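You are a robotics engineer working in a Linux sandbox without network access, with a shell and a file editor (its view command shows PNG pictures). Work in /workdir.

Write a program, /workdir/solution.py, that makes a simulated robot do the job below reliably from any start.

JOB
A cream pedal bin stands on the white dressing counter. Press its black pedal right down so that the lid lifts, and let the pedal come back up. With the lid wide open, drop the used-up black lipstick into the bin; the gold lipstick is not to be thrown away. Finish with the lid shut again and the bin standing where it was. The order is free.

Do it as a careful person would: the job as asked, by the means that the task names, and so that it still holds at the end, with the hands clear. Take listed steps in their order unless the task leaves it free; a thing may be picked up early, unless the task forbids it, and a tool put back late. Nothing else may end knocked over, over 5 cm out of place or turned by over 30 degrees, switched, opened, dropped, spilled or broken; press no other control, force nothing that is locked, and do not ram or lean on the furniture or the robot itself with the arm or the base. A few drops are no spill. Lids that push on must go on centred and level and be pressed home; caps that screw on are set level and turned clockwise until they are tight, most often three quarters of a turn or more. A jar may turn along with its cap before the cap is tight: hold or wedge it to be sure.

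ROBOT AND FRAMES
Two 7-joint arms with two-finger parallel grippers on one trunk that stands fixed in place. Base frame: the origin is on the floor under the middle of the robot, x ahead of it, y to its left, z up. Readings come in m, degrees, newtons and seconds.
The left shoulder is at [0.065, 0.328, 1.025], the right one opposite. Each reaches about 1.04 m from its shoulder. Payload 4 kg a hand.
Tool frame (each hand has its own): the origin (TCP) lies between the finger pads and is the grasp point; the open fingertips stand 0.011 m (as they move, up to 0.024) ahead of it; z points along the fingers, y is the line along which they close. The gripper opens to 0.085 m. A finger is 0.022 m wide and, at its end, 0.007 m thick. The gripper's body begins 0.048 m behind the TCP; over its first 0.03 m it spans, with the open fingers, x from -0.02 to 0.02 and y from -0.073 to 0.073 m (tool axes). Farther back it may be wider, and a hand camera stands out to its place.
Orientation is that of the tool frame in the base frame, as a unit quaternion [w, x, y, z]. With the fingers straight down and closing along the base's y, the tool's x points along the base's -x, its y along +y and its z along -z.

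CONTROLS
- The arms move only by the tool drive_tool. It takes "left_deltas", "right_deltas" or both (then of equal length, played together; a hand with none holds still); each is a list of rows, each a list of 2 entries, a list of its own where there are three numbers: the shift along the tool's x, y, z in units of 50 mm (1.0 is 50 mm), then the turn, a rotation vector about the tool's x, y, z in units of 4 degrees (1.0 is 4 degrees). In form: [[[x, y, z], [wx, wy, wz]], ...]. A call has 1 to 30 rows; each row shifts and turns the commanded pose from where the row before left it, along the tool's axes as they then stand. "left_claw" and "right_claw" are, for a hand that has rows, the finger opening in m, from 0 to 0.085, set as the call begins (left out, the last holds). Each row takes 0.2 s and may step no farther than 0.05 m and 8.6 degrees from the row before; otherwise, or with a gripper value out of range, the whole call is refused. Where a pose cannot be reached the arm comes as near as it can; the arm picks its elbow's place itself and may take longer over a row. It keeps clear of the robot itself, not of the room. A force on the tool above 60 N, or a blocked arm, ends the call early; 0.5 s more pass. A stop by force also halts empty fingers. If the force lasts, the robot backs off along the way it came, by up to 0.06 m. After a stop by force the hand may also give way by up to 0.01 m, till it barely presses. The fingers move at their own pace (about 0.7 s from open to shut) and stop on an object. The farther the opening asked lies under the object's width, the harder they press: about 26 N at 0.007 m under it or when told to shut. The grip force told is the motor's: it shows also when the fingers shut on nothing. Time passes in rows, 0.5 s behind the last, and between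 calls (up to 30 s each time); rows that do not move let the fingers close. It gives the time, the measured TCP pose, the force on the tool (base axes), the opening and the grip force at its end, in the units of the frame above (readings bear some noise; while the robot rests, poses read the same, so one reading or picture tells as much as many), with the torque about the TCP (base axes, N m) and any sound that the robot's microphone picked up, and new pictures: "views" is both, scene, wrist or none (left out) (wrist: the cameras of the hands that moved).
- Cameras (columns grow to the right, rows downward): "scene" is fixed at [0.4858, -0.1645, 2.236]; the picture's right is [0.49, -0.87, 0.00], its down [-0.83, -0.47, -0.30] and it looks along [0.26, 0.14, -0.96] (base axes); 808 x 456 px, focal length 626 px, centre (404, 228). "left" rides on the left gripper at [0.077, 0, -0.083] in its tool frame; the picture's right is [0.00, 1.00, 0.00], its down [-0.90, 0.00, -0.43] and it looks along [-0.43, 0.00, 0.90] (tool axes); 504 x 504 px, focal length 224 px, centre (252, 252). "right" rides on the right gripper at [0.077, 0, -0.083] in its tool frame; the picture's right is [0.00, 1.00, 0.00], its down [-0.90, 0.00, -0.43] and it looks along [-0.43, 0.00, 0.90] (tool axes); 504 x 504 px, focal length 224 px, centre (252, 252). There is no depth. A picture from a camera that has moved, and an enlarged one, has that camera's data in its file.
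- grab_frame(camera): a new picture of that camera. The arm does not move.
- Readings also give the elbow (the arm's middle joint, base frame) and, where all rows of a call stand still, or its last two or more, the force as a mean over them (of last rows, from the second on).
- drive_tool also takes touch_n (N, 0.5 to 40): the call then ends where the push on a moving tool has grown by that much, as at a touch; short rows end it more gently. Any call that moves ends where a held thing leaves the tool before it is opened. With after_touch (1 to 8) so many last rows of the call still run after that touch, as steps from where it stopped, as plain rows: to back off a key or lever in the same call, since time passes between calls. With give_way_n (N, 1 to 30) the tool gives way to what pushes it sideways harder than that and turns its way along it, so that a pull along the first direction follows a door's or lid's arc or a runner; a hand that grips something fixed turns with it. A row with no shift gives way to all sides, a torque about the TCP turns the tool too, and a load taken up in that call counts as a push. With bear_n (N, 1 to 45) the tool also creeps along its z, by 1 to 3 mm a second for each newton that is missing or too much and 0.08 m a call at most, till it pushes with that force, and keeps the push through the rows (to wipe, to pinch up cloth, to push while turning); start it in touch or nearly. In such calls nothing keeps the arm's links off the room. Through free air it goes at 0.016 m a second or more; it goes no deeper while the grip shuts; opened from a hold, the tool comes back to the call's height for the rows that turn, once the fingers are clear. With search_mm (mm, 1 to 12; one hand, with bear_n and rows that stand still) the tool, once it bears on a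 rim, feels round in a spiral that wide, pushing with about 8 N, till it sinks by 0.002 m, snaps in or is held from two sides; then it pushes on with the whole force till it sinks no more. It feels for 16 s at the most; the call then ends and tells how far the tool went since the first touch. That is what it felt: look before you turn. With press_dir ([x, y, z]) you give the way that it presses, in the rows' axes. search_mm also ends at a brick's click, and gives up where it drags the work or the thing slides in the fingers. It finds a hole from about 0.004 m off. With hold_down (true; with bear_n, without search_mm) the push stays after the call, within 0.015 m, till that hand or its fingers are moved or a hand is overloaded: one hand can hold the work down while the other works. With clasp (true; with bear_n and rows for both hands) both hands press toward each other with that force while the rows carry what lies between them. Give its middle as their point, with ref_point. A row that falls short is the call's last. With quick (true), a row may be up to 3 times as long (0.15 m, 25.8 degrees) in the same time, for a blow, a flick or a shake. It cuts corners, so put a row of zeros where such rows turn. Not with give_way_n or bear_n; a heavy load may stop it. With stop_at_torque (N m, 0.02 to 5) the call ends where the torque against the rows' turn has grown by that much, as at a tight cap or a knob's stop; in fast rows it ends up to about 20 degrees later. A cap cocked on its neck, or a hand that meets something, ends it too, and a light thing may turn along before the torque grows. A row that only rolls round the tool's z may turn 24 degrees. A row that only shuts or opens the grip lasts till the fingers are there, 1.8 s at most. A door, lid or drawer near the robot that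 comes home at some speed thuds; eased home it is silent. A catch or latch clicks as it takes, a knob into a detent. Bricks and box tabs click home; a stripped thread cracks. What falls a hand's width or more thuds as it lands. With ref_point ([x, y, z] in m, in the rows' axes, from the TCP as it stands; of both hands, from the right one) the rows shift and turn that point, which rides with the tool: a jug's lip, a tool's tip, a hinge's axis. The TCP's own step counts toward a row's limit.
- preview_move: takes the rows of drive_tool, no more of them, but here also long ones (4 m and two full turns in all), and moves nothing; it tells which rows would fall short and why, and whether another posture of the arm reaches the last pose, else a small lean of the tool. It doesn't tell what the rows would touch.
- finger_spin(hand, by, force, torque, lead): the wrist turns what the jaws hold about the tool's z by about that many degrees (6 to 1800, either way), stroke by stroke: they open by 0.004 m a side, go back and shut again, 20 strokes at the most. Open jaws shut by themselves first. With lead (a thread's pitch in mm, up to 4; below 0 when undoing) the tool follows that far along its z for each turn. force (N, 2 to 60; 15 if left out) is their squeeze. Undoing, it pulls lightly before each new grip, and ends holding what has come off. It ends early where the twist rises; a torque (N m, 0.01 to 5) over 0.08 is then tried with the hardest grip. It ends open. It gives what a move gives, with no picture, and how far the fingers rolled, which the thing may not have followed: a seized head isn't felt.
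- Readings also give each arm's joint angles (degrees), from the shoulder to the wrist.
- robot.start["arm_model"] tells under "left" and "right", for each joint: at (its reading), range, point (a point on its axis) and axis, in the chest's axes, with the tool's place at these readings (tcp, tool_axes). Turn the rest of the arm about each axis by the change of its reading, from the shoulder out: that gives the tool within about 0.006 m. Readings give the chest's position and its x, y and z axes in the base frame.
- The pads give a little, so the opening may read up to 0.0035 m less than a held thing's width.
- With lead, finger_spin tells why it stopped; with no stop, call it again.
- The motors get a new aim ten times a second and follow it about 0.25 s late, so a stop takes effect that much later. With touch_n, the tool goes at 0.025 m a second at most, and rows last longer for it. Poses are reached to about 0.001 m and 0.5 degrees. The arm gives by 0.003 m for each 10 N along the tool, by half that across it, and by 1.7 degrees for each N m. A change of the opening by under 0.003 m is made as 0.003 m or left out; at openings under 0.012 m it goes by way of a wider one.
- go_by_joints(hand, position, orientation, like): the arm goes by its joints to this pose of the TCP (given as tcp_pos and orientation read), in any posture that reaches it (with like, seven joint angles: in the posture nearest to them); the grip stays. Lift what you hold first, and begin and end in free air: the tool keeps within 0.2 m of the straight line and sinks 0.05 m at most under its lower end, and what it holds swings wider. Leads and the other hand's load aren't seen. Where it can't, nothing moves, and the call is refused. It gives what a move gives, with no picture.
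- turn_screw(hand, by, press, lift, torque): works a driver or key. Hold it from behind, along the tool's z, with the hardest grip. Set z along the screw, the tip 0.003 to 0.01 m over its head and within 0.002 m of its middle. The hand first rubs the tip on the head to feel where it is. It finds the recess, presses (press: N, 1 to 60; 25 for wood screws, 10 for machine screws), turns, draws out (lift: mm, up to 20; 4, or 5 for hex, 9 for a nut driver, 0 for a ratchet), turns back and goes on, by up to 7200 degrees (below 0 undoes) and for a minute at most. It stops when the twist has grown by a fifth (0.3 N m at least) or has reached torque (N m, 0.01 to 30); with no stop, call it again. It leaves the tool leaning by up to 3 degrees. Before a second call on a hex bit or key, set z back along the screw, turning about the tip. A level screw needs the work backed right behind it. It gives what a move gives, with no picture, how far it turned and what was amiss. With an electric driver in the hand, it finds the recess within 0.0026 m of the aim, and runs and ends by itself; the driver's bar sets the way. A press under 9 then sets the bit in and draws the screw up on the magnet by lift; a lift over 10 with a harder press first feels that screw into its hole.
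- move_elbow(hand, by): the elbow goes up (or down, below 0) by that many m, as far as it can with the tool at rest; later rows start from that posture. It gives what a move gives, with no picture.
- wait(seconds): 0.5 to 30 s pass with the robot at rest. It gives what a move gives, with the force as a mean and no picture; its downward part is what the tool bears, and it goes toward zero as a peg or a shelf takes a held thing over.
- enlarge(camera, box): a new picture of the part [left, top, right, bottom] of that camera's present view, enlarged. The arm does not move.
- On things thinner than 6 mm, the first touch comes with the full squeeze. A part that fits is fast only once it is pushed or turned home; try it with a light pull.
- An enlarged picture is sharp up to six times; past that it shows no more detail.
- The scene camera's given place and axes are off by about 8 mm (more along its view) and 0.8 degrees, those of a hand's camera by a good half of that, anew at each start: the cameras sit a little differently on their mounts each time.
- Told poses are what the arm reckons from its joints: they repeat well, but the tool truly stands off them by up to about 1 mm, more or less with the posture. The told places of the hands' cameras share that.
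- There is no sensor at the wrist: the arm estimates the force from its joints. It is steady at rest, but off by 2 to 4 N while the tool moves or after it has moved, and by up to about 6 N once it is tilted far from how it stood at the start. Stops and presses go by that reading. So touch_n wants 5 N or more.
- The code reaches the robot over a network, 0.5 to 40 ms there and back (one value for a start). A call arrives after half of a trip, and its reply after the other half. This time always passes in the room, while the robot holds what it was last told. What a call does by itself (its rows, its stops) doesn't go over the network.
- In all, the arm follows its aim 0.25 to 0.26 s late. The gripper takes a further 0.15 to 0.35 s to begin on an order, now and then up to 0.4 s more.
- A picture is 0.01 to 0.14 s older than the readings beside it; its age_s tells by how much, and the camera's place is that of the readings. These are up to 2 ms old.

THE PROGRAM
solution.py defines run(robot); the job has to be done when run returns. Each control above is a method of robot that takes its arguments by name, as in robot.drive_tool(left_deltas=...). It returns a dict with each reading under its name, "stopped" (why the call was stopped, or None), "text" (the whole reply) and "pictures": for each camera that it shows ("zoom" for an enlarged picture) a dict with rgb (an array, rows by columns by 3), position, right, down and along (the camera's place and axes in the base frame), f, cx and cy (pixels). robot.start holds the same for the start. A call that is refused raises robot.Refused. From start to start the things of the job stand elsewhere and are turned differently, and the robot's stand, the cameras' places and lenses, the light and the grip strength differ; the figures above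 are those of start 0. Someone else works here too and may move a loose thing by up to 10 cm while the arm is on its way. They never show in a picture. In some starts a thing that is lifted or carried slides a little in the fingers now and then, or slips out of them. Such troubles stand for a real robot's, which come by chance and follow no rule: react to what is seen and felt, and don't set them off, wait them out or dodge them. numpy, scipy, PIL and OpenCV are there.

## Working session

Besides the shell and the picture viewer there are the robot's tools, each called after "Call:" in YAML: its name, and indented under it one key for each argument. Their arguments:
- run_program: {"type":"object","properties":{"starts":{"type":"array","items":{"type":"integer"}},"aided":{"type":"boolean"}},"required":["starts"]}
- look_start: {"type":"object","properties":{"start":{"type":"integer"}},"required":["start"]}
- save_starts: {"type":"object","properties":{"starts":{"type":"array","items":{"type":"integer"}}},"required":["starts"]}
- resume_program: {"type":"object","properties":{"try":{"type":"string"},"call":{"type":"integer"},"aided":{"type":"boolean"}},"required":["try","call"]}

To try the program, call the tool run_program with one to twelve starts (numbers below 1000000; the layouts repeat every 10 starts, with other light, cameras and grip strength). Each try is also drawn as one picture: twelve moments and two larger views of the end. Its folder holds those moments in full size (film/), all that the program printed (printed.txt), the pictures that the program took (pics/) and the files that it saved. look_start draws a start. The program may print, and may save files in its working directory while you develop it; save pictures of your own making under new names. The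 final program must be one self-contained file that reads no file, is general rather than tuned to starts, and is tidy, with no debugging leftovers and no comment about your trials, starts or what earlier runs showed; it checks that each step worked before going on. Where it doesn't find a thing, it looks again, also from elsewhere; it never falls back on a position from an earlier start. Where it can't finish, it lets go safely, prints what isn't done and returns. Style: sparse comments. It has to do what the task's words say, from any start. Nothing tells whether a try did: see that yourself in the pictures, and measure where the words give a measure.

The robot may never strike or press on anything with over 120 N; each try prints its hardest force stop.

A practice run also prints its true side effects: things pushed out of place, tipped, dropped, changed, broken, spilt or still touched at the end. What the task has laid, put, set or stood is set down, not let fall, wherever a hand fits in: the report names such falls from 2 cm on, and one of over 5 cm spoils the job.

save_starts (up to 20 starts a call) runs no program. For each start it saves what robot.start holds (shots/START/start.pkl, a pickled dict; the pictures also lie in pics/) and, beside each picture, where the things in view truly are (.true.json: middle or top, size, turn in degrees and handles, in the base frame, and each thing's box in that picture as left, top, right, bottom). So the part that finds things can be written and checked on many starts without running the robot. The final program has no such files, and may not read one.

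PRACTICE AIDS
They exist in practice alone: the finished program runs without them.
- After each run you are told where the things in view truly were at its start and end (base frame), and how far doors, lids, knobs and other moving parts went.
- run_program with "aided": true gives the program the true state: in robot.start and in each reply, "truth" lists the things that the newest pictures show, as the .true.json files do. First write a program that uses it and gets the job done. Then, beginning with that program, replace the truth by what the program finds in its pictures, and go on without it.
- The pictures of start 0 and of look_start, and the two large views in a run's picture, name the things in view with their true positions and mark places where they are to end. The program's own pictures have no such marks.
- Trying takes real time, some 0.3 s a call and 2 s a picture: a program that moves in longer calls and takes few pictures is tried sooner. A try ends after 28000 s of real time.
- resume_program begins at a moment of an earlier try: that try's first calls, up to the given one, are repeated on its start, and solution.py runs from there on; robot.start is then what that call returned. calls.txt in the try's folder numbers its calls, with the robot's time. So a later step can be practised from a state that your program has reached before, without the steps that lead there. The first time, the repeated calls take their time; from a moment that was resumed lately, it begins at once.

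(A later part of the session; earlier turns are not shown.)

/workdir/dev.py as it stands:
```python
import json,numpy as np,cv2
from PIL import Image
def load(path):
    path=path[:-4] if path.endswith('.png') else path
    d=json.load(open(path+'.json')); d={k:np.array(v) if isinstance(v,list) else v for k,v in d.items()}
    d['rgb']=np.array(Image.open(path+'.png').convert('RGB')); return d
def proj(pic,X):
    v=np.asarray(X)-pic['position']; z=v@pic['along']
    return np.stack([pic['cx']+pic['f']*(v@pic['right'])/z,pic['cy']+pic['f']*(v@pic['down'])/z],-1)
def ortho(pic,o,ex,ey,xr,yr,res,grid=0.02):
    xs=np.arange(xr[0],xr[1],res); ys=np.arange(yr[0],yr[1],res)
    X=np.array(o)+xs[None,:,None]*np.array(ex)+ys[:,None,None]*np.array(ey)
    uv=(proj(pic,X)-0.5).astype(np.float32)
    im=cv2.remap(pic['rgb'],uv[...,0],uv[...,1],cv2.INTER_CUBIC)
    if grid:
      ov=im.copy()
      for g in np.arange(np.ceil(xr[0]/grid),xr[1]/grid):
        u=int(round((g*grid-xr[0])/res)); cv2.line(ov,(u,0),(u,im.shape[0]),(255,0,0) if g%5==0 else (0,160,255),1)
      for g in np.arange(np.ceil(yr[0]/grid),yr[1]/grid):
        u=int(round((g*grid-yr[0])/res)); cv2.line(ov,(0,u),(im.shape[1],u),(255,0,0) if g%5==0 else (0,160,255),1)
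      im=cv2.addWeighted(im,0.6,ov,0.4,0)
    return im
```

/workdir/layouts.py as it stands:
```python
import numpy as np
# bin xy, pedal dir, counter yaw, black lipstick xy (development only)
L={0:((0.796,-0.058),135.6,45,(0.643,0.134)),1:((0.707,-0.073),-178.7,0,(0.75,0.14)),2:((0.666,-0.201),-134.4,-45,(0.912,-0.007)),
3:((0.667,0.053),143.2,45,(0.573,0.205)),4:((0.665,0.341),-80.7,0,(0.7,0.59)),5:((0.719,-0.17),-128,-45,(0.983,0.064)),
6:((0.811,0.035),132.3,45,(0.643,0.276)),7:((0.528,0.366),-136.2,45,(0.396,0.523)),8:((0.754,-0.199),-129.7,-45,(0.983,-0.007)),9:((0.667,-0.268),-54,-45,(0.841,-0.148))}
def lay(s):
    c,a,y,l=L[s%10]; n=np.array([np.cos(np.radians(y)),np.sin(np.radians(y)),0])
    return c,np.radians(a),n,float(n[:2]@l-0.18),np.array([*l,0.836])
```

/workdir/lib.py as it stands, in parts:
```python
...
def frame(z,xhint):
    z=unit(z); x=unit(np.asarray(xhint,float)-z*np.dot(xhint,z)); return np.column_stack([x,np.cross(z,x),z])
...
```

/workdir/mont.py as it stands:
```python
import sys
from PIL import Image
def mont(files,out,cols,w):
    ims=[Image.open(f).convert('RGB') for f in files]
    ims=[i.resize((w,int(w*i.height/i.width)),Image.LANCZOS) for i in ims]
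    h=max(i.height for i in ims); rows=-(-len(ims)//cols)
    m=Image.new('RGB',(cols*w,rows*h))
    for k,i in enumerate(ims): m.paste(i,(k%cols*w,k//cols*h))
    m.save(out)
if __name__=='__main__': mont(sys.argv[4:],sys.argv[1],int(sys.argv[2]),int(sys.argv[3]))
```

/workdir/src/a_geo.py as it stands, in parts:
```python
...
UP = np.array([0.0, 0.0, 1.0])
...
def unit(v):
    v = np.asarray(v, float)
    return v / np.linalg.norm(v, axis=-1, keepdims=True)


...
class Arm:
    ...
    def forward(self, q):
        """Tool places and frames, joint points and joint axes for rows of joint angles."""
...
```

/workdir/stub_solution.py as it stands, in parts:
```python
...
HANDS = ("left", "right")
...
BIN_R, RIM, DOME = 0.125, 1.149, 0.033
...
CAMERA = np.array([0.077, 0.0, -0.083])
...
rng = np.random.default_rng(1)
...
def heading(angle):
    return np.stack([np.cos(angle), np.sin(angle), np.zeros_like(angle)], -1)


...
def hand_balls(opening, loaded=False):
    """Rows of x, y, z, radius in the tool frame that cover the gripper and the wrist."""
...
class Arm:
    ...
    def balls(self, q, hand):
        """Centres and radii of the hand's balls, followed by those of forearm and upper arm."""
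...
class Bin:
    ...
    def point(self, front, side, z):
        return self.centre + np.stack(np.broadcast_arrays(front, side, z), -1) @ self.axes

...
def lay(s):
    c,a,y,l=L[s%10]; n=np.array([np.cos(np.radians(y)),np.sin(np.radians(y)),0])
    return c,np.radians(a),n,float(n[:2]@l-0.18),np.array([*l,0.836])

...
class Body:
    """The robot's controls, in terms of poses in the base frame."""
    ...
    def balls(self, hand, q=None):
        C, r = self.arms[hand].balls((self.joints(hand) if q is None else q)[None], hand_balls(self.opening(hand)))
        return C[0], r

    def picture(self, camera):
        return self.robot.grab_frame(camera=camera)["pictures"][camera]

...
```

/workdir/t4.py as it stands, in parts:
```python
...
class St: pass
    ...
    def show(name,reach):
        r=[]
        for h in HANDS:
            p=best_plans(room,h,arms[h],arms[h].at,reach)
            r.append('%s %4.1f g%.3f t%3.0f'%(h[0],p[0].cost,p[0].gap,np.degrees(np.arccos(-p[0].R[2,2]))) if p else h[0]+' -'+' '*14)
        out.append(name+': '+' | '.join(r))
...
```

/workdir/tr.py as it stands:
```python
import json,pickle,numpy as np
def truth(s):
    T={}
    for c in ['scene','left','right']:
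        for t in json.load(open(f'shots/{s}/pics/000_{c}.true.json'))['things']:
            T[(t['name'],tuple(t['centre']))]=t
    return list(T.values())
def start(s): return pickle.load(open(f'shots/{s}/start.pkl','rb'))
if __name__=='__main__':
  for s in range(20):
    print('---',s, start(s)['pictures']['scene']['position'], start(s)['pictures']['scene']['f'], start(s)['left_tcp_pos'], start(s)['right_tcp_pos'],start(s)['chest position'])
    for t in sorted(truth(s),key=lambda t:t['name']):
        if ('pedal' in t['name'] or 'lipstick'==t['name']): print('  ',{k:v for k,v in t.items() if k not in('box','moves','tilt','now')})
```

```bash
cd /workdir && cat > t7.py <<'E'
import re
exec(open('src/a_geo.py').read()+open('src/c_plan.py').read())
from tr import start
np.set_printoptions(precision=2,suppress=True,linewidth=220)
d=start(4); arm=Arm(d['arm_model']['right'],np.array(d['chest position']),np.array(d['chest axes']))
def sw(q):
    p,R,P,_=arm.forward(np.radians(q)[None]); s,e,w=P[0,1],P[0,3],P[0,5]; a=unit(w-s); u=unit(UP-a*a[2]); v=np.cross(a,u)
    return np.degrees(np.arctan2((e-s)@v,(e-s)@u)),R[0],p[0]
rows=[]
for l in open('runs/010_start4/printed.txt'):
    v=[np.array(eval(x)) for x in re.findall(r'\[.*?\]',l)]
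    if len(v)<2: continue
    off=np.abs(v[2]-v[1]).max() if len(v)>2 else 999
    a,R,p=sw(v[1]); rows.append((a,sw(v[0])[0],sw(v[2])[0] if len(v)>2 else np.nan,off,v[1],p,R[:,2]))
rows.sort(key=lambda r:r[0])
for r in rows: print('%5.0f cur %5.0f got %5.0f off %4.0f'%r[:4],r[4].round().astype(int),r[5],r[6],'<<<<' if r[3]>7 else '')
E
python t7.py
```

```text
 -175 cur   174 got  -142 off   28 [ 43 -66  -2  79  52  52 -42] [ 0.09 -0.54  1.66] [ 0.86 -0.03  0.51] <<<<
 -175 cur  -142 got  -175 off    0 [ 43 -66  -2  79  52  52 -42] [ 0.09 -0.54  1.66] [ 0.86 -0.03  0.51] 
  -72 cur   -65 got   -74 off    2 [ 43  18 124  35  96  93  -5] [-0.04 -0.38  1.77] [-0.97 -0.01  0.24] 
  -66 cur    36 got   -65 off    1 [ 48  20 108  36  81  92   4] [ 0.08 -0.5   1.74] [-0.79 -0.57  0.22] 
  -65 cur   -21 got   -65 off    0 [ -13  -34  -11   91   13   87 -111] [ 0.26 -0.38  1.31] [ 0.56 -0.34 -0.76] 
  -21 cur   179 got   -21 off    0 [ -57  -27   -5   83    0   94 -114] [ 0.21 -0.5   1.31] [ 0.28 -0.41 -0.87] 
  -17 cur     1 got   -17 off    1 [ 38  16  50  84   7  31 -10] [ 0.7  -0.42  1.23] [ 0.77 -0.33 -0.55] 
   -7 cur    12 got    -5 off    4 [56  4 81 96 51 68 25] [ 0.35 -0.69  1.23] [-0.06 -0.82 -0.57] 
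   -7 cur    -5 got    -7 off    2 [57 10 28 80  2 75 -7] [ 0.47 -0.1   1.15] [ 0.3   0.04 -0.95] 
   -7 cur     6 got    -6 off    3 [ 47   7  39  93   2  33 -20] [ 0.64 -0.23  1.19] [ 0.76  0.04 -0.65] 
   -5 cur   -17 got    -5 off    0 [47  4 38 72 18 62 16] [ 0.61 -0.31  1.31] [ 0.71 -0.2  -0.68] 
   -5 cur    56 got   nan off  999 [ 73   5  23  42  70  69 -16] [ 0.52 -0.17  1.67] [ 0.98 -0.2   0.04] <<<<
   -1 cur    -7 got    -1 off    8 [47  0 41 53 -4 77 -3] [ 0.55 -0.25  1.43] [ 0.75  0.14 -0.64] <<<<
   -1 cur    22 got    -1 off    2 [110  -1 134  87  44  70 -37] [ 0.39 -0.68  1.24] [ 0.07 -0.73 -0.68] 
    0 cur    -5 got     0 off    3 [45 -1 75 97 68 65  8] [ 0.31 -0.77  1.28] [-0.1  -0.91 -0.39] 
    1 cur    16 got     1 off    5 [ 46  -2  52 122 -64  93  28] [ 0.28 -0.07  1.18] [-0.17  0.93 -0.33] 
    2 cur    60 got     1 off    6 [ 63  -2  57 107  18  57  -9] [ 0.46 -0.36  1.07] [ 0.32 -0.2  -0.93] 
    7 cur    -1 got     6 off    2 [ 36  -6  33  79   9  53 -40] [ 0.58 -0.36  1.34] [ 0.79 -0.05 -0.61] 
    8 cur    14 got   nan off  999 [ 65  -6  64  89 100  54 -46] [ 0.55 -0.6   1.5 ] [ 0.6 -0.8  0.1] <<<<
   11 cur   -74 got    14 off    5 [ 79  -7 133  32  91  68 -19] [-0.04 -0.77  1.76] [-0.65 -0.73  0.22] 
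   11 cur    19 got    13 off    3 [ 54  -9 116  81   1  66 -32] [ 0.28 -0.78  1.2 ] [ 0.32 -0.37 -0.87] 
   12 cur    14 got    12 off    0 [68 -8 90 85 42 53 13] [ 0.48 -0.7   1.29] [ 0.44 -0.66 -0.6 ] 
   14 cur    47 got    17 off    5 [105  -8 112  55  28  55 -46] [ 0.6  -0.56  1.5 ] [ 0.82 -0.44 -0.36] 
   17 cur    31 got    19 off    5 [ 37 -17 131  76  -7  63  -6] [ 0.03 -0.89  1.19] [ 0.26 -0.51 -0.82] 
   17 cur    -1 got    20 off    4 [127 -11 115  60  46  84 -21] [ 0.55 -0.5   1.35] [ 0.5  -0.51 -0.7 ] 
   18 cur    26 got    14 off    5 [ 74  -9  75  65  65  68 -11] [ 0.49 -0.66  1.49] [ 0.5  -0.81 -0.3 ] 
   19 cur    45 got    18 off    5 [ 39 -10  72  74  30   0   2] [ 0.5  -0.72  1.65] [ 0.77 -0.54  0.34] 
   19 cur    -6 got    19 off    1 [ 44 -12  62  90  -8  21 -36] [ 0.6  -0.55  1.4 ] [ 0.95 -0.19 -0.24] 
   20 cur    17 got    22 off    3 [118 -18 115 102  45  98 -38] [ 0.32 -0.55  1.09] [-0.34 -0.52 -0.78] 
   21 cur    31 got    18 off    3 [101 -33  10 119 -36  82  15] [-0.12 -0.19  1.17] [-0.67  0.16 -0.73] 
   22 cur    35 got    24 off    2 [ 68 -18 110  94  95  64  57] [ 0.19 -0.93  1.29] [-0.26 -0.93 -0.26] 
   24 cur     0 got    25 off    0 [ 39 -14  83  79  81  71   3] [ 0.1  -0.89  1.41] [-0.36 -0.89 -0.29] 
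   25 cur    55 got    26 off    0 [ 72 -13  96  60  57  58 -21] [ 0.4  -0.83  1.49] [ 0.37 -0.88 -0.31] 
   26 cur    13 got    27 off    1 [ 53 -15  92  71  -9  61 -14] [ 0.47 -0.69  1.34] [ 0.76 -0.22 -0.61] 
   26 cur    14 got    28 off    3 [100 -12 119  30  90  45 -35] [ 0.29 -0.78  1.83] [ 0.13 -0.89  0.44] 
   28 cur    56 got    31 off    3 [ 44 -18  97  82  -3  86  22] [ 0.28 -0.66  1.17] [ 0.39  0.08 -0.92] 
   31 cur    34 got    32 off    2 [ 55 -26 109  99  42  36  30] [ 0.26 -0.88  1.08] [ 0.29 -0.57 -0.77] 
   31 cur    51 got    32 off    1 [100 -19 108  58  43  50 -15] [ 0.6  -0.7   1.44] [ 0.74 -0.55 -0.38] 
   32 cur    64 got    33 off    1 [ 66 -26 103  96  42  80 -47] [ 0.21 -0.73  1.05] [-0.17 -0.23 -0.96] 
   32 cur    20 got    35 off    4 [128 -40 133  61  42  96 -56] [ 0.49 -0.66  1.05] [-0.17 -0.2  -0.96] 
   33 cur     1 got    31 off    2 [ 68 -31  24 124 -65  98   6] [-0.06 -0.13  1.3 ] [-0.82  0.53 -0.21] 
   33 cur    50 got    36 off    4 [110 -24 125  37  37  76   6] [ 0.51 -0.8   1.41] [ 0.52 -0.59 -0.62] 
   34 cur    58 got    37 off    4 [145 -24 106  73 -12  83   3] [ 0.42 -0.04  1.22] [-0.11  0.62 -0.78] 
   34 cur    27 got    34 off    0 [ 55 -24 100  82  25  26   3] [ 0.38 -0.91  1.31] [ 0.61 -0.69 -0.4 ] 
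   34 cur    84 got    32 off    2 [ 70 -16  25  55  79  70 -28] [ 0.47 -0.42  1.68] [ 0.92 -0.4   0.04] 
   35 cur    34 got    34 off    1 [ 98 -18  86  64  44  44 -48] [ 0.66 -0.5   1.48] [ 0.94 -0.23 -0.27] 
   37 cur    32 got    35 off    2 [ 58 -34 114  85  77  59  62] [ 0.05 -1.    1.13] [-0.27 -0.7  -0.66] 
   37 cur    25 got    36 off    1 [ 27 -16  91  48  92  99   8] [-0.26 -0.71  1.53] [-0.9  -0.27 -0.34] 
   38 cur    89 got    34 off    3 [122 -18  79  60  81  52 -28] [ 0.66 -0.34  1.59] [ 0.98 -0.19 -0.01] 
   39 cur    73 got    39 off    1 [ 64 -17  39  63  26  35 -20] [ 0.54 -0.31  1.66] [0.98 0.18 0.09] 
   43 cur    67 got    38 off    5 [102 -20  45  72  81  44  84] [ 0.57 -0.21  1.62] [0.98 0.17 0.12] 
   43 cur    43 got    40 off    5 [139 -23 101  48   1  40  33] [ 0.67 -0.14  1.58] [ 0.79  0.61 -0.04] 
   44 cur    46 got    46 off   12 [ 41 -20  59  69 -10   2  -6] [ 0.44 -0.67  1.73] [ 0.79 -0.39  0.48] <<<<
   44 cur    46 got    45 off   12 [ 41 -20  59  69 -10   2  -6] [ 0.44 -0.67  1.73] [ 0.79 -0.39  0.48] <<<<
   44 cur    32 got    45 off    1 [ 97 -20  99  39  60  83 -18] [ 0.42 -0.78  1.49] [ 0.41 -0.75 -0.52] 
   45 cur    80 got    43 off    3 [126 -24  95  53  -6  44  43] [ 0.67 -0.19  1.54] [ 0.78  0.61 -0.11] 
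   46 cur    62 got    47 off    2 [117 -15  90  32  45  43 -38] [ 0.59 -0.43  1.76] [ 0.96 -0.13  0.23] 
   47 cur    33 got    47 off    0 [ 51 -40 105  83  73  53 -48] [ 0.07 -1.02  1.12] [-0.06 -0.71 -0.7 ] 
   47 cur    39 got    46 off    1 [ 62 -19  45  63  -8 -11 -30] [ 0.44 -0.42  1.86] [ 0.65 -0.    0.76] 
   47 cur    59 got    48 off    2 [145 -20  94  41  14  62  62] [ 0.59 -0.07  1.55] [ 0.68  0.67 -0.29] 
   48 cur    65 got    50 off    2 [110 -23 100  40  38  80  -6] [ 0.58 -0.61  1.43] [ 0.74 -0.28 -0.62] 
   50 cur    36 got    51 off    2 [ 88 -41 111  52  36  66 -11] [ 0.45 -0.92  1.2 ] [ 0.51 -0.39 -0.77] 
   53 cur    24 got    52 off    0 [ 69 -52 113  59  96  66  68] [ 0.01 -1.13  1.12] [-0.37 -0.72 -0.58] 
   54 cur    37 got    56 off    2 [112 -33  98  51  10  98 -24] [ 0.53 -0.43  1.27] [ 0.33  0.43 -0.84] 
   54 cur    77 got    56 off    1 [ 48 -41  91  90   1  79  42] [ 0.3  -0.64  1.11] [ 0.56  0.35 -0.75] 
   55 cur    45 got    55 off    0 [100 -32  90  59  39  75 -23] [ 0.59 -0.62  1.29] [ 0.64 -0.15 -0.76] 
   56 cur    56 got    58 off    1 [127 -38  89  74 -16  68  12] [ 0.51 -0.1   1.3 ] [ 0.06  0.9  -0.44] 
   57 cur    48 got    58 off    2 [ 95 -48 104  62  42   9 -10] [ 0.67 -0.88  1.37] [ 0.91 -0.41  0.01] 
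   58 cur    68 got    61 off    3 [ 98 -65 112 115 -27  81  66] [ 0.33 -0.29  1.09] [-0.18  0.98  0.08] 
   58 cur    40 got    59 off    2 [143 -29  90  47  14  40  49] [ 0.67 -0.11  1.58] [ 0.73  0.69 -0.01] 
   60 cur    18 got    60 off    2 [ 34 -30  52  81   8  11 -14] [ 0.42 -0.68  1.62] [ 0.89 -0.37  0.27] 
   62 cur    68 got    56 off    6 [ 96 -13  42  32  82  92 -38] [ 0.44 -0.48  1.65] [ 0.85 -0.47 -0.23] 
   62 cur    48 got    56 off    6 [121 -36  89  54  -2  77  22] [ 0.6  -0.25  1.37] [ 0.43  0.75 -0.5 ] 
   63 cur    58 got    62 off    3 [100 -38  78  74  49  17  -3] [ 0.71 -0.49  1.49] [0.99 0.12 0.05] 
   63 cur    56 got    62 off    0 [ 87 -27  90  33   7  93 -23] [ 0.48 -0.6   1.46] [ 0.81  0.11 -0.58] 
   63 cur    28 got    62 off    1 [ 98 -33  95  35  79  46  -1] [ 0.48 -0.92  1.6 ] [ 0.57 -0.82  0.01] 
   65 cur    59 got    68 off    2 [ 90 -68 104 108 -18  84  64] [ 0.33 -0.34  1.08] [-0.13  0.99 -0.03] 
   65 cur    42 got    59 off    4 [ 54 -42  57 111 -49  96  64] [ 0.17 -0.24  1.33] [-0.15  0.98 -0.12] 
   66 cur    34 got    64 off    2 [103 -41  81  71  42  72 -59] [ 0.61 -0.52  1.22] [ 0.61  0.1  -0.78] 
   67 cur    45 got    44 off   20 [ 91 -47  87  72  73 -14   7] [ 0.65 -0.7   1.54] [ 0.89 -0.05  0.45] <<<<
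   67 cur    44 got    48 off   16 [ 91 -47  87  72  73 -14   7] [ 0.65 -0.7   1.54] [ 0.89 -0.05  0.45] <<<<
   67 cur    62 got    65 off    2 [103 -52 101  40  36  91 -11] [ 0.53 -0.78  1.14] [ 0.47  0.1  -0.88] 
   67 cur    35 got    68 off    1 [127 -41  97  34  50  99 -49] [ 0.62 -0.59  1.26] [ 0.45 -0.03 -0.89] 
   68 cur   101 got    68 off    0 [ 93 -50  91  66  58  31  -9] [ 0.66 -0.82  1.3 ] [ 0.91 -0.31 -0.28] 
   71 cur    61 got    73 off    3 [112 -70  98 107 -36  57  82] [ 0.48 -0.2   1.15] [0.02 0.99 0.13] 
   73 cur    89 got    73 off    1 [ 30 -33  66  58  27  18 -28] [ 0.16 -0.89  1.7 ] [ 0.52 -0.77  0.37] 
   73 cur    92 got    73 off    1 [ 73 -62  82 126  26 -18  82] [ 0.56 -0.54  1.2 ] [0.99 0.14 0.07] 
   74 cur    52 got    77 off    3 [ 72 -67 102  24  81  46  77] [-0.02 -1.27  1.14] [-0.05 -0.87 -0.49] 
   74 cur    68 got    75 off    5 [106 -52  92  48  24   8 -15] [ 0.72 -0.82  1.5 ] [ 0.92 -0.25  0.28] 
   74 cur    80 got    73 off    0 [ 93 -60  93  62  32  73 -23] [ 0.57 -0.72  1.07] [ 0.6   0.28 -0.75] 
   74 cur    73 got    75 off    1 [104 -61  93  58  39  67  -6] [ 0.65 -0.69  1.08] [ 0.64  0.21 -0.74] 
   79 cur    73 got    80 off    1 [106 -66  79 125   6  55  78] [ 0.3  -0.18  1.03] [-0.23  0.85 -0.48] 
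   80 cur    95 got    80 off    1 [139 -37  71  49  12  65  52] [ 0.55 -0.08  1.5 ] [ 0.34  0.91 -0.25] 
   81 cur    47 got    80 off    1 [ 79 -52  80  58  53  82 -33] [ 0.42 -0.86  1.18] [ 0.54 -0.19 -0.82] 
   84 cur    77 got    85 off    2 [ 47 -70  91  33  54  61  78] [-0.16 -1.15  1.07] [ 0.26 -0.73 -0.63] 
   87 cur    18 got    42 off   35 [ 89 -54  48 115 -45  62  24] [ 0.18 -0.15  1.36] [-0.3   0.95  0.  ] <<<<
   87 cur    42 got    42 off   35 [ 89 -54  48 115 -45  62  24] [ 0.18 -0.15  1.36] [-0.3   0.95  0.  ] <<<<
   89 cur   104 got    89 off    0 [ 51 -31  53  49  17  34   1] [ 0.36 -0.7   1.75] [ 0.88 -0.31  0.35] 
   89 cur    19 got    16 off   99 [ 79 -50  47  98  16  26 -17] [ 0.51 -0.34  1.45] [0.82 0.58 0.03] <<<<
   89 cur    16 got    16 off   99 [ 79 -50  47  98  16  26 -17] [ 0.51 -0.34  1.45] [0.82 0.58 0.03] <<<<
   90 cur    56 got    84 off    4 [ 84 -27  39  52  64  94 -33] [ 0.45 -0.53  1.5 ] [ 0.81 -0.26 -0.53] 
   90 cur    80 got    92 off    3 [ 82 -70  69 118  18  24 120] [ 0.52 -0.38  1.17] [ 0.73  0.67 -0.15] 
   91 cur   103 got    89 off    2 [142 -27  60  33  73  31 -24] [ 0.58 -0.25  1.83] [0.79 0.34 0.51] 
   92 cur    94 got    69 off   20 [109 -49  62  64  89  71  66] [ 0.67 -0.65  1.36] [ 0.85 -0.29 -0.45] <<<<
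   92 cur    69 got    67 off   21 [109 -49  62  64  89  71  66] [ 0.67 -0.65  1.36] [ 0.85 -0.29 -0.45] <<<<
   94 cur    80 got    77 off   11 [ 30 -50  52  79 -20  97  42] [ 0.2  -0.48  1.37] [ 0.72  0.59 -0.37] <<<<
   94 cur    77 got    77 off   11 [ 30 -50  52  79 -20  97  42] [ 0.2  -0.48  1.37] [ 0.72  0.59 -0.37] <<<<
   95 cur   106 got    94 off    2 [ 83 -53  69  48  64  76  79] [ 0.45 -0.91  1.29] [ 0.72 -0.35 -0.61] 
   96 cur    75 got    95 off    1 [130 -33  69  25  42  26 -39] [ 0.62 -0.45  1.82] [0.81 0.17 0.56] 
   96 cur    80 got   nan off  999 [115 -63  75  41 -16  54  59] [ 0.7  -0.55  1.5 ] [0.69 0.62 0.37] <<<<
   97 cur    56 got   nan off  999 [129 -64  68  67 -11  63  14] [ 0.55 -0.19  1.41] [0.02 0.99 0.12] <<<<
   99 cur    38 got    95 off    4 [108 -34  50  45  59  77  56] [ 0.58 -0.45  1.54] [ 0.93  0.14 -0.34] 
  102 cur    62 got   101 off    2 [ 89 -77  72  58  57  29  -9] [ 0.61 -0.97  1.23] [ 0.96 -0.27 -0.06] 
  105 cur    95 got   103 off    1 [127 -31  52  33  58  34 -14] [ 0.57 -0.34  1.82] [0.81 0.33 0.49] 
  106 cur   173 got   104 off    3 [ 62 -22  11  49  40  41   4] [ 0.35 -0.26  1.82] [0.85 0.34 0.41] 
  107 cur    85 got   106 off    1 [ 54 -67  70  27  60  79  78] [-0.02 -1.11  1.17] [ 0.54 -0.61 -0.58] 
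  107 cur    73 got    41 off   72 [ 93 -76  62  78  48   5  54] [ 0.64 -0.75  1.43] [ 0.9  -0.    0.43] <<<<
  107 cur    41 got    45 off   72 [ 93 -76  62  78  48   5  54] [ 0.64 -0.75  1.43] [ 0.9  -0.    0.43] <<<<
  112 cur    75 got   112 off    0 [109 -68  61  41  24  61  -3] [ 0.69 -0.65  1.39] [0.86 0.5  0.06] 
  124 cur    89 got   nan off  999 [150 -57  39  62  71   1 -44] [ 0.56 -0.21  1.77] [0.31 0.48 0.82] <<<<
  127 cur   149 got    80 off   37 [ 76 -58  35  69  56  96   5] [ 0.39 -0.66  1.33] [ 0.78  0.08 -0.63] <<<<
  127 cur    80 got    80 off   37 [ 76 -58  35  69  56  96   5] [ 0.39 -0.66  1.33] [ 0.78  0.08 -0.63] <<<<
  131 cur   -65 got   129 off    1 [ 12 -48  27  67  20  66 -70] [ 0.15 -0.63  1.57] [ 0.9  -0.43 -0.07] 
  137 cur   179 got   nan off  999 [ -71  -50   18   84    1   81 -115] [-0.02 -0.48  1.42] [ 0.2  -0.89 -0.42] <<<<
  151 cur   156 got   149 off    2 [ 69 -56  19  64  13  70 -26] [ 0.25 -0.44  1.6 ] [0.72 0.68 0.12] 
  157 cur  -175 got   156 off    1 [ 47 -61  17  56  18  54 -15] [ 0.1  -0.63  1.7 ] [0.83 0.14 0.54] 
  171 cur    32 got   173 off    1 [ 46 -30   4  51  59  72   4] [ 0.31 -0.48  1.71] [ 0.97 -0.21  0.09] 
  176 cur   129 got   174 off    2 [ 26 -55   3  96  32  80 -39] [ 0.22 -0.45  1.37] [ 0.89 -0.16 -0.44] 
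  179 cur   -38 got   179 off    1 [ -81  -42    1   91  -21   87 -137] [ 0.19 -0.47  1.34] [ 0.46 -0.6  -0.66] 
```

```bash
cd /workdir && cp stub_solution.py solution.py && cat > src/b_see.py <<'E'


class View:
    """A picture with its camera; what the robot's own balls hide counts as unseen."""

    def __init__(self, picture, centres, radii):
        self.eye = np.array(picture["position"], float)
        self.axes = np.array([picture[name] for name in ("right", "down", "along")], float)
        self.f, self.middle = picture["f"], np.array([picture["cx"], picture["cy"]]) - 0.5
        self.rgb = np.asarray(picture["rgb"], np.float32)
        hidden = np.zeros(self.rgb.shape[:2], np.uint8)
        shell = np.array([heading(a) * np.cos(b) + UP * np.sin(b) for a in circle(12) for b in (-1.3, -0.65, 0, 0.65, 1.3)])
        for centre, radius in zip(centres, radii):
            if (centre - self.eye) @ self.axes[2] > radius:
                outline = np.clip(self.project(centre + 1.1 * radius * shell), -5000, 5000)
                cv2.fillConvexPoly(hidden, cv2.convexHull(outline.astype(np.int32)), 1)
        self.blank = np.where(hidden, np.nan, 0).astype(np.float32)
        self.levels = {}

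    def project(self, X):
        local = (X - self.eye) @ self.axes.T
        return self.middle + self.f * local[..., :2] / np.maximum(local[..., 2:], 1e-3)

    def sample(self, image, X):
        uv = self.project(X).astype(np.float32)
        flat = np.resize(uv, (uv.size // 2048 + 1, 1024, 2))
        values = cv2.remap(image, flat, None, cv2.INTER_LINEAR, borderValue=(np.nan,) * 3)
        return values.reshape(-1, *image.shape[2:])[:uv.size // 2].reshape(uv.shape[:-1] + image.shape[2:])

    def level(self, X, blur=0.6):
        """The strongest colour channel: low for black alone, nan where unseen."""
        if blur not in self.levels:
            self.levels[blur] = cv2.GaussianBlur(self.rgb.max(2), (0, 0), blur) + self.blank
        return self.sample(self.levels[blur], X)

    def contrast(self, X, across, pixels):
        """How much lighter it is on the side of X that across points to."""
        step = across * pixels * ((X - self.eye) @ self.axes[2])[..., None] / self.f
        light, dark = self.level(X + step, 0.5 * pixels), self.level(X - step, 0.5 * pixels)
        return (light - dark) / (light + dark + 10)


def circle(count):
    return np.linspace(0, 2 * np.pi, count, endpoint=False)


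def grid(centre, reach, step):
    xs, ys = (np.arange(-half, half + step / 2, step) for half in np.broadcast_to(reach, 2))
    return np.stack(np.meshgrid(xs, ys), -1).reshape(-1, 2) + centre[:2]


G=dict(r0=0.125,z0=0.801,r1=0.121,z1=0.82,r2=0.125,z2=1.135,r3=0.124,z3=1.149,pf=0.176,ps=0.045,pz=0.84,tf=0.143,ts=0.037,tz=1.151)
def ring_edges(lid_shut):
    """Rows of point, tangent and the way to the light side for the bin's round edges, in its own frame."""
    out = heading(circle(36))
    rings = [(G['r0'], G['z0'], out - UP), (G['r1'], G['z1'], UP - out), (G['r2'], G['z2'], out - UP)]
    rings += [(G['r3'], G['z3'], UP - out)] * lid_shut
    return np.vstack([np.stack([out * r + UP * z, np.cross(UP, out), light], 1) for r, z, light in rings])


def front_edges(lid_shut):
    """The same for the outlines of the pedal and of the lid's tab."""
    rows = []
    for root, tip, half, z in [(0.135, G['pf'], G['ps'], G['pz'])] + [(0.127, G['tf'], G['ts'], G['tz'])] * lid_shut:
        rows += [[(tip, side, z), (0, 1, 0), (1, 0, 0)] for side in np.linspace(0.008 - half, half - 0.008, 7)]
        rows += [[(front, way * half, z), (1, 0, 0), (0, way, 0)]
                 for front in np.linspace(root, tip - 0.008, 4) for way in (-1, 1)]
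    return np.array(rows)


def behind_bin(X, eye, centre):
    """Whether the bin's body stands between the points and the eye."""
    ray, start = eye - X, X[..., :2] - centre[..., :2]
    last = np.clip((RIM + 0.006 - X[..., 2]) / np.maximum(ray[..., 2], 1e-6), 0, 1)
    share = np.clip(-np.sum(start * ray[..., :2], -1) / np.sum(ray[..., :2] ** 2, -1), 0, last)
    return np.linalg.norm(start + share[..., None] * ray[..., :2], axis=-1) < 0.1205


def edge_contrasts(views, edges, poses, pixels):
    """Contrast at each edge in each view for rows of x, y and yaw of the bin; nan where unseen."""
    front = heading(poses[:, 2])
    frames = np.stack([front, np.cross(UP, front), np.broadcast_to(UP, front.shape)], 1)
    centres = (poses * (1, 1, 0))[:, None]
    X, tangent, light = (edges[:, k] @ frames for k in range(3))
    X += centres
    found = []
    for view in views:
        across = unit(np.cross(tangent, view.eye - X))
        across *= np.sign(np.sum(across * light, -1, keepdims=True))
        found.append(np.where(behind_bin(X, view.eye, centres), np.nan, view.contrast(X, across, pixels)))
    return np.hstack(found)


def fit_bin(views, centre, reach, lid_shut):
    """The bin that best fits the views within reach of centre, and the share of its edges that show."""
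    rings, fronts = ring_edges(lid_shut), front_edges(lid_shut)

    def best(poses, edges, pixels, cap):
        parts = np.array_split(poses, 1 + len(poses) // 1000)
        scores = [np.nansum(np.clip(edge_contrasts(views, edges, part, pixels), -cap, cap), 1) for part in parts]
        return poses[np.argmax(np.concatenate(scores))]

    pose = best(np.pad(grid(centre, reach, 0.006), ((0, 0), (0, 1))), rings, 2.5, 0.1)
    pose = best(np.pad(grid(pose, 0.009, 0.0015), ((0, 0), (0, 1))), rings, 1.2, 0.3)
    pose = best(pose + np.outer(circle(240), UP), fronts, 2.5, 0.4)
    edges = np.vstack([rings, fronts])
    for spread in (0.003, 0.0015, 0.0007):
        pose = best(np.vstack([pose, pose + rng.normal(0, spread, (150, 3)) * (1, 1, 7)]), edges, 1.2, 1)
    found = edge_contrasts(views, edges, pose[None], 1.5)[0]
    return Bin(*pose), np.sum(found > 0.04) / (np.sum(np.isfinite(found)) + 10)
E
cat > vis.py <<'E'
import sys,glob,os,time,re
exec(open('src/a_geo.py').read()+open('src/b_see.py').read()+open('src/c_plan.py').read()+open('src/d_body.py').read())
from tr import start
from layouts import lay
from dev import load
np.set_printoptions(precision=3,suppress=True,linewidth=200)
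class Rb:
    def __init__(s,st): s.start=st
def scene_view(s):
    d=start(s); b=Body(Rb(d)); L=[b.balls(h) for h in HANDS]
    return View(d['pictures']['scene'],np.vstack([l[0] for l in L]),np.hstack([l[1] for l in L])+0.015)
def hand_view(path,opening=0.085):
    p=load(path); ax=np.array([p['right'],p['down'],p['along']])
    cam=np.array([[0,1,0],[-0.9,0,-0.43],[-0.43,0,0.9]]); cam=unit(cam); R=ax.T@cam
    tcp=p['position']-R@CAMERA; hb=hand_balls(opening)[:12]
    return View(p,tcp+hb[:,:3]@R.T,hb[:,3])
def scans():
    for d in sorted(glob.glob('runs/005_*')+glob.glob('runs/006_*')):
        s=int(d.split('start')[1]); f=[x for x in sorted(glob.glob(d+'/pics/*.png')) if '000_' not in x]
        yield s,0,f[:3]
        yield s,1,f[3:6]
def draw(v,b,shut=True,scale=1):
    im=cv2.resize(np.where(np.isnan(v.blank)[...,None],v.rgb*0.5+[60,0,0],v.rgb).astype(np.uint8),None,fx=scale,fy=scale,interpolation=cv2.INTER_CUBIC)
    e=np.vstack([ring_edges(shut),front_edges(shut)]); X=b.point(*e[:,0].T); vis=~behind_bin(X,v.eye,b.centre)
    for u in v.project(X[vis]): cv2.circle(im,tuple(np.clip((u+0.5)*scale,-9999,9999).astype(int)),1,(255,0,0),-1)
    return im
def wrap(a): return (a+np.pi)%(2*np.pi)-np.pi
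E
cat > t8.py <<'E'
exec(open('vis.py').read())
for s in range(int(sys.argv[1]),int(sys.argv[2])):
    v=scene_view(s); c,a,n,e,l=lay(s); t=time.time()
    b,q=fit_bin([v],np.array([0.7,0]),(0.4,0.75),True)
    print(s,'err mm',((b.pose[:2]-c)*1000).round(),'yaw',np.degrees(wrap(b.pose[2]-a)).round(1),'q %.2f'%q,'t %.1f'%(time.time()-t),flush=True)
    cv2.imwrite(f'pics/sc{s}.png',draw(v,b)[...,::-1])
E
(OMP_NUM_THREADS=1 python t8.py 0 20 > o1 &  OMP_NUM_THREADS=1 python t8.py 20 40 > o2; wait); cat o1 o2
```

```text
0 err mm [-15. -11.] yaw -0.0 q 0.50 t 2.1
1 err mm [-1. 15.] yaw -1.3 q 0.58 t 1.6
2 err mm [  2. -18.] yaw -1.2 q 0.70 t 1.6
3 err mm [12.  7.] yaw 1.1 q 0.67 t 1.8
4 err mm [  -58. -1004.] yaw 120.4 q 0.48 t 1.5
5 err mm [ 19. -12.] yaw -1.1 q 0.58 t 1.9
6 err mm [-8.  4.] yaw 0.3 q 0.70 t 1.6
7 err mm [ 558. -786.] yaw -44.5 q 0.45 t 1.6
8 err mm [311. 253.] yaw 139.5 q 0.13 t 1.6
9 err mm [-14.  -0.] yaw -1.9 q 0.51 t 1.6
10 err mm [-11.   8.] yaw -0.7 q 0.66 t 1.6
11 err mm [5. 6.] yaw 0.8 q 0.67 t 1.5
12 err mm [17. 26.] yaw -0.6 q 0.51 t 1.5
13 err mm [-7.  6.] yaw -1.4 q 0.54 t 2.1
14 err mm [-14.   2.] yaw 1.4 q 0.55 t 1.6
15 err mm [12.  6.] yaw -2.5 q 0.47 t 1.9
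16 err mm [ 3. -4.] yaw -0.3 q 0.52 t 1.5
17 err mm [ 355. -724.] yaw -123.9 q 0.28 t 1.6
18 err mm [  7. -11.] yaw 0.8 q 0.61 t 1.6
19 err mm [-1.  3.] yaw -0.4 q 0.48 t 1.5
20 err mm [  5. -13.] yaw -0.1 q 0.68 t 2.2
21 err mm [20. -5.] yaw 0.3 q 0.57 t 1.7
22 err mm [-13.   3.] yaw -0.1 q 0.77 t 1.7
23 err mm [ 3. 19.] yaw -6.2 q 0.39 t 1.8
24 err mm [  6. -16.] yaw 0.3 q 0.55 t 1.6
25 err mm [-19.  16.] yaw -0.9 q 0.67 t 1.9
26 err mm [ -2. -10.] yaw 0.4 q 0.76 t 1.6
27 err mm [-19.   0.] yaw -0.2 q 0.64 t 1.6
28 err mm [ -1. -32.] yaw 0.0 q 0.64 t 1.6
29 err mm [20. 13.] yaw -1.6 q 0.65 t 1.6
30 err mm [ 5. -1.] yaw 0.5 q 0.67 t 1.6
31 err mm [ -4. -12.] yaw -1.7 q 0.47 t 1.6
32 err mm [-12.   1.] yaw 0.5 q 0.55 t 1.5
33 err mm [-1. 15.] yaw 0.9 q 0.64 t 1.9
34 err mm [ 6. 12.] yaw -0.3 q 0.39 t 1.6
35 err mm [351.   0.] yaw -159.7 q 0.25 t 1.9
36 err mm [-9. -3.] yaw -1.1 q 0.63 t 1.7
37 err mm [ -6. -22.] yaw 4.5 q 0.40 t 1.5
38 err mm [-10. -20.] yaw -0.4 q 0.70 t 1.6
39 err mm [16. -0.] yaw -0.2 q 0.62 t 1.5
```

```bash
cd /workdir && cat > t9.py <<'E'
exec(open('vis.py').read())
sets=[]
for s,k,f in scans():
    vs=[hand_view(x) for x in f]; c,a,n,e,l=lay(s)
    b,q=fit_bin(vs,np.array(c)+0.015,0.045,True)
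    print(s,k,'err mm',((b.pose[:2]-c)*1000).round(1),'yaw',np.degrees(wrap(b.pose[2]-a)).round(1),'q %.2f'%q,flush=True)
    cv2.imwrite(f'pics/w{s}_{k}.png',draw(vs[1],b,scale=2)[...,::-1])
    if k==0: sets.append([vs,b.pose.copy(),np.array([*c,a])])
def score(edges,vs,p): return np.nansum(edge_contrasts(vs,edges,p[None],1.0))
for it in range(3):
    for key in G:
        vals=G[key]+np.arange(-8,9)*0.001; sc=[]
        for v in vals:
            G[key]=v; e=np.vstack([ring_edges(True),front_edges(True)]); sc.append(sum(score(e,vs,p) for vs,p,t in sets))
        G[key]=round(float(vals[np.argmax(sc)]),4)
    e=np.vstack([ring_edges(True),front_edges(True)])
    for S in sets:
        r=minimize(lambda x:-score(e,S[0],S[1]+x*[1,1,7]),np.zeros(3),method='Nelder-Mead',options=dict(initial_simplex=np.vstack([np.zeros(3),0.002*np.eye(3)]),xatol=1e-4,fatol=1e-2)); S[1]=S[1]+r.x*[1,1,7]
    print(G,max(sc)); print(np.array([(S[1]-S[2])*[1000,1000,57.3] for S in sets]).round(1).T)
E
python t9.py; python mont.py pics/m1.png 2 900 pics/w2_0.png pics/w3_0.png pics/w7_0.png pics/w9_0.png
```

```text
4 0 err mm [0.1 3.4] yaw 2.0 q 0.75
4 1 err mm [3.4 1.8] yaw -155.9 q 0.51
0 0 err mm [-3.1 -5.2] yaw -1.0 q 0.63
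0 1 err mm [-0.8 -6.5] yaw 0.2 q 0.61
1 0 err mm [-1.6 -0.8] yaw 0.7 q 0.66
1 1 err mm [-7.5  2.4] yaw -1.6 q 0.73
2 0 err mm [-4.1  6.4] yaw 1.6 q 0.51
2 1 err mm [-1.8  1.8] yaw -154.5 q 0.53
3 0 err mm [-0.6  2.5] yaw 0.3 q 0.64
3 1 err mm [0.4 1.7] yaw 0.5 q 0.68
5 0 err mm [-1.   4.8] yaw 1.8 q 0.61
5 1 err mm [-9.1  7.7] yaw -151.5 q 0.25
6 0 err mm [ 1.3 -2.1] yaw 0.2 q 0.68
6 1 err mm [-0.1 -2. ] yaw -0.3 q 0.72
7 0 err mm [-1.4 -8.4] yaw -0.8 q 0.71
7 1 err mm [ 4.2 -5.4] yaw -1.6 q 0.68
8 0 err mm [3.  3.5] yaw 0.5 q 0.62
8 1 err mm [1.8 0. ] yaw -151.3 q 0.62
9 0 err mm [-3.2  3.6] yaw -0.9 q 0.72
9 1 err mm [-3.1  1.6] yaw 162.5 q 0.52
{'r0': 0.124, 'z0': 0.802, 'r1': 0.121, 'z1': 0.82, 'r2': 0.121, 'z2': 1.136, 'r3': 0.124, 'z3': 1.148, 'pf': 0.176, 'ps': 0.046, 'pz': 0.84, 'tf': 0.144, 'ts': 0.037, 'tz': 1.151} 369.1035
[[ -0.2  -3.3  -1.6  -4.8   0.1  -1.7   0.6  -1.9   3.   -3.9]
 [  4.   -5.3  -0.8   7.3   3.1   5.6  -2.1  -7.4   3.7   2. ]
 [362.1  -1.  359.6 360.9   0.9 361.9  -0.5 359.9 360.1 359.9]]
{'r0': 0.124, 'z0': 0.803, 'r1': 0.121, 'z1': 0.821, 'r2': 0.121, 'z2': 1.136, 'r3': 0.124, 'z3': 1.148, 'pf': 0.176, 'ps': 0.047, 'pz': 0.839, 'tf': 0.144, 'ts': 0.036, 'tz': 1.151} 394.5442
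[[ -0.3  -3.7  -1.6  -5.   -0.2  -1.9   0.3  -2.    3.   -5.3]
 [  4.2  -6.1  -0.9   7.1   3.2   5.   -2.4  -7.6   3.7   0.3]
 [361.1  -1.2 359.5 361.1   0.5 362.2  -0.7 360.1 360.1 360.6]]
{'r0': 0.124, 'z0': 0.803, 'r1': 0.121, 'z1': 0.822, 'r2': 0.121, 'z2': 1.136, 'r3': 0.124, 'z3': 1.148, 'pf': 0.175, 'ps': 0.047, 'pz': 0.838, 'tf': 0.144, 'ts': 0.035, 'tz': 1.151} 406.78683
[[ -0.3  -3.9  -1.8  -5.2  -0.2  -2.1  -0.1  -2.    2.8  -5.2]
 [  4.   -6.   -0.9   6.8   3.4   4.   -2.1  -7.7   3.5   0.3]
 [361.1  -1.4 359.6 361.1   0.4 361.8  -0.9 360.1 360.2 360.7]]
```

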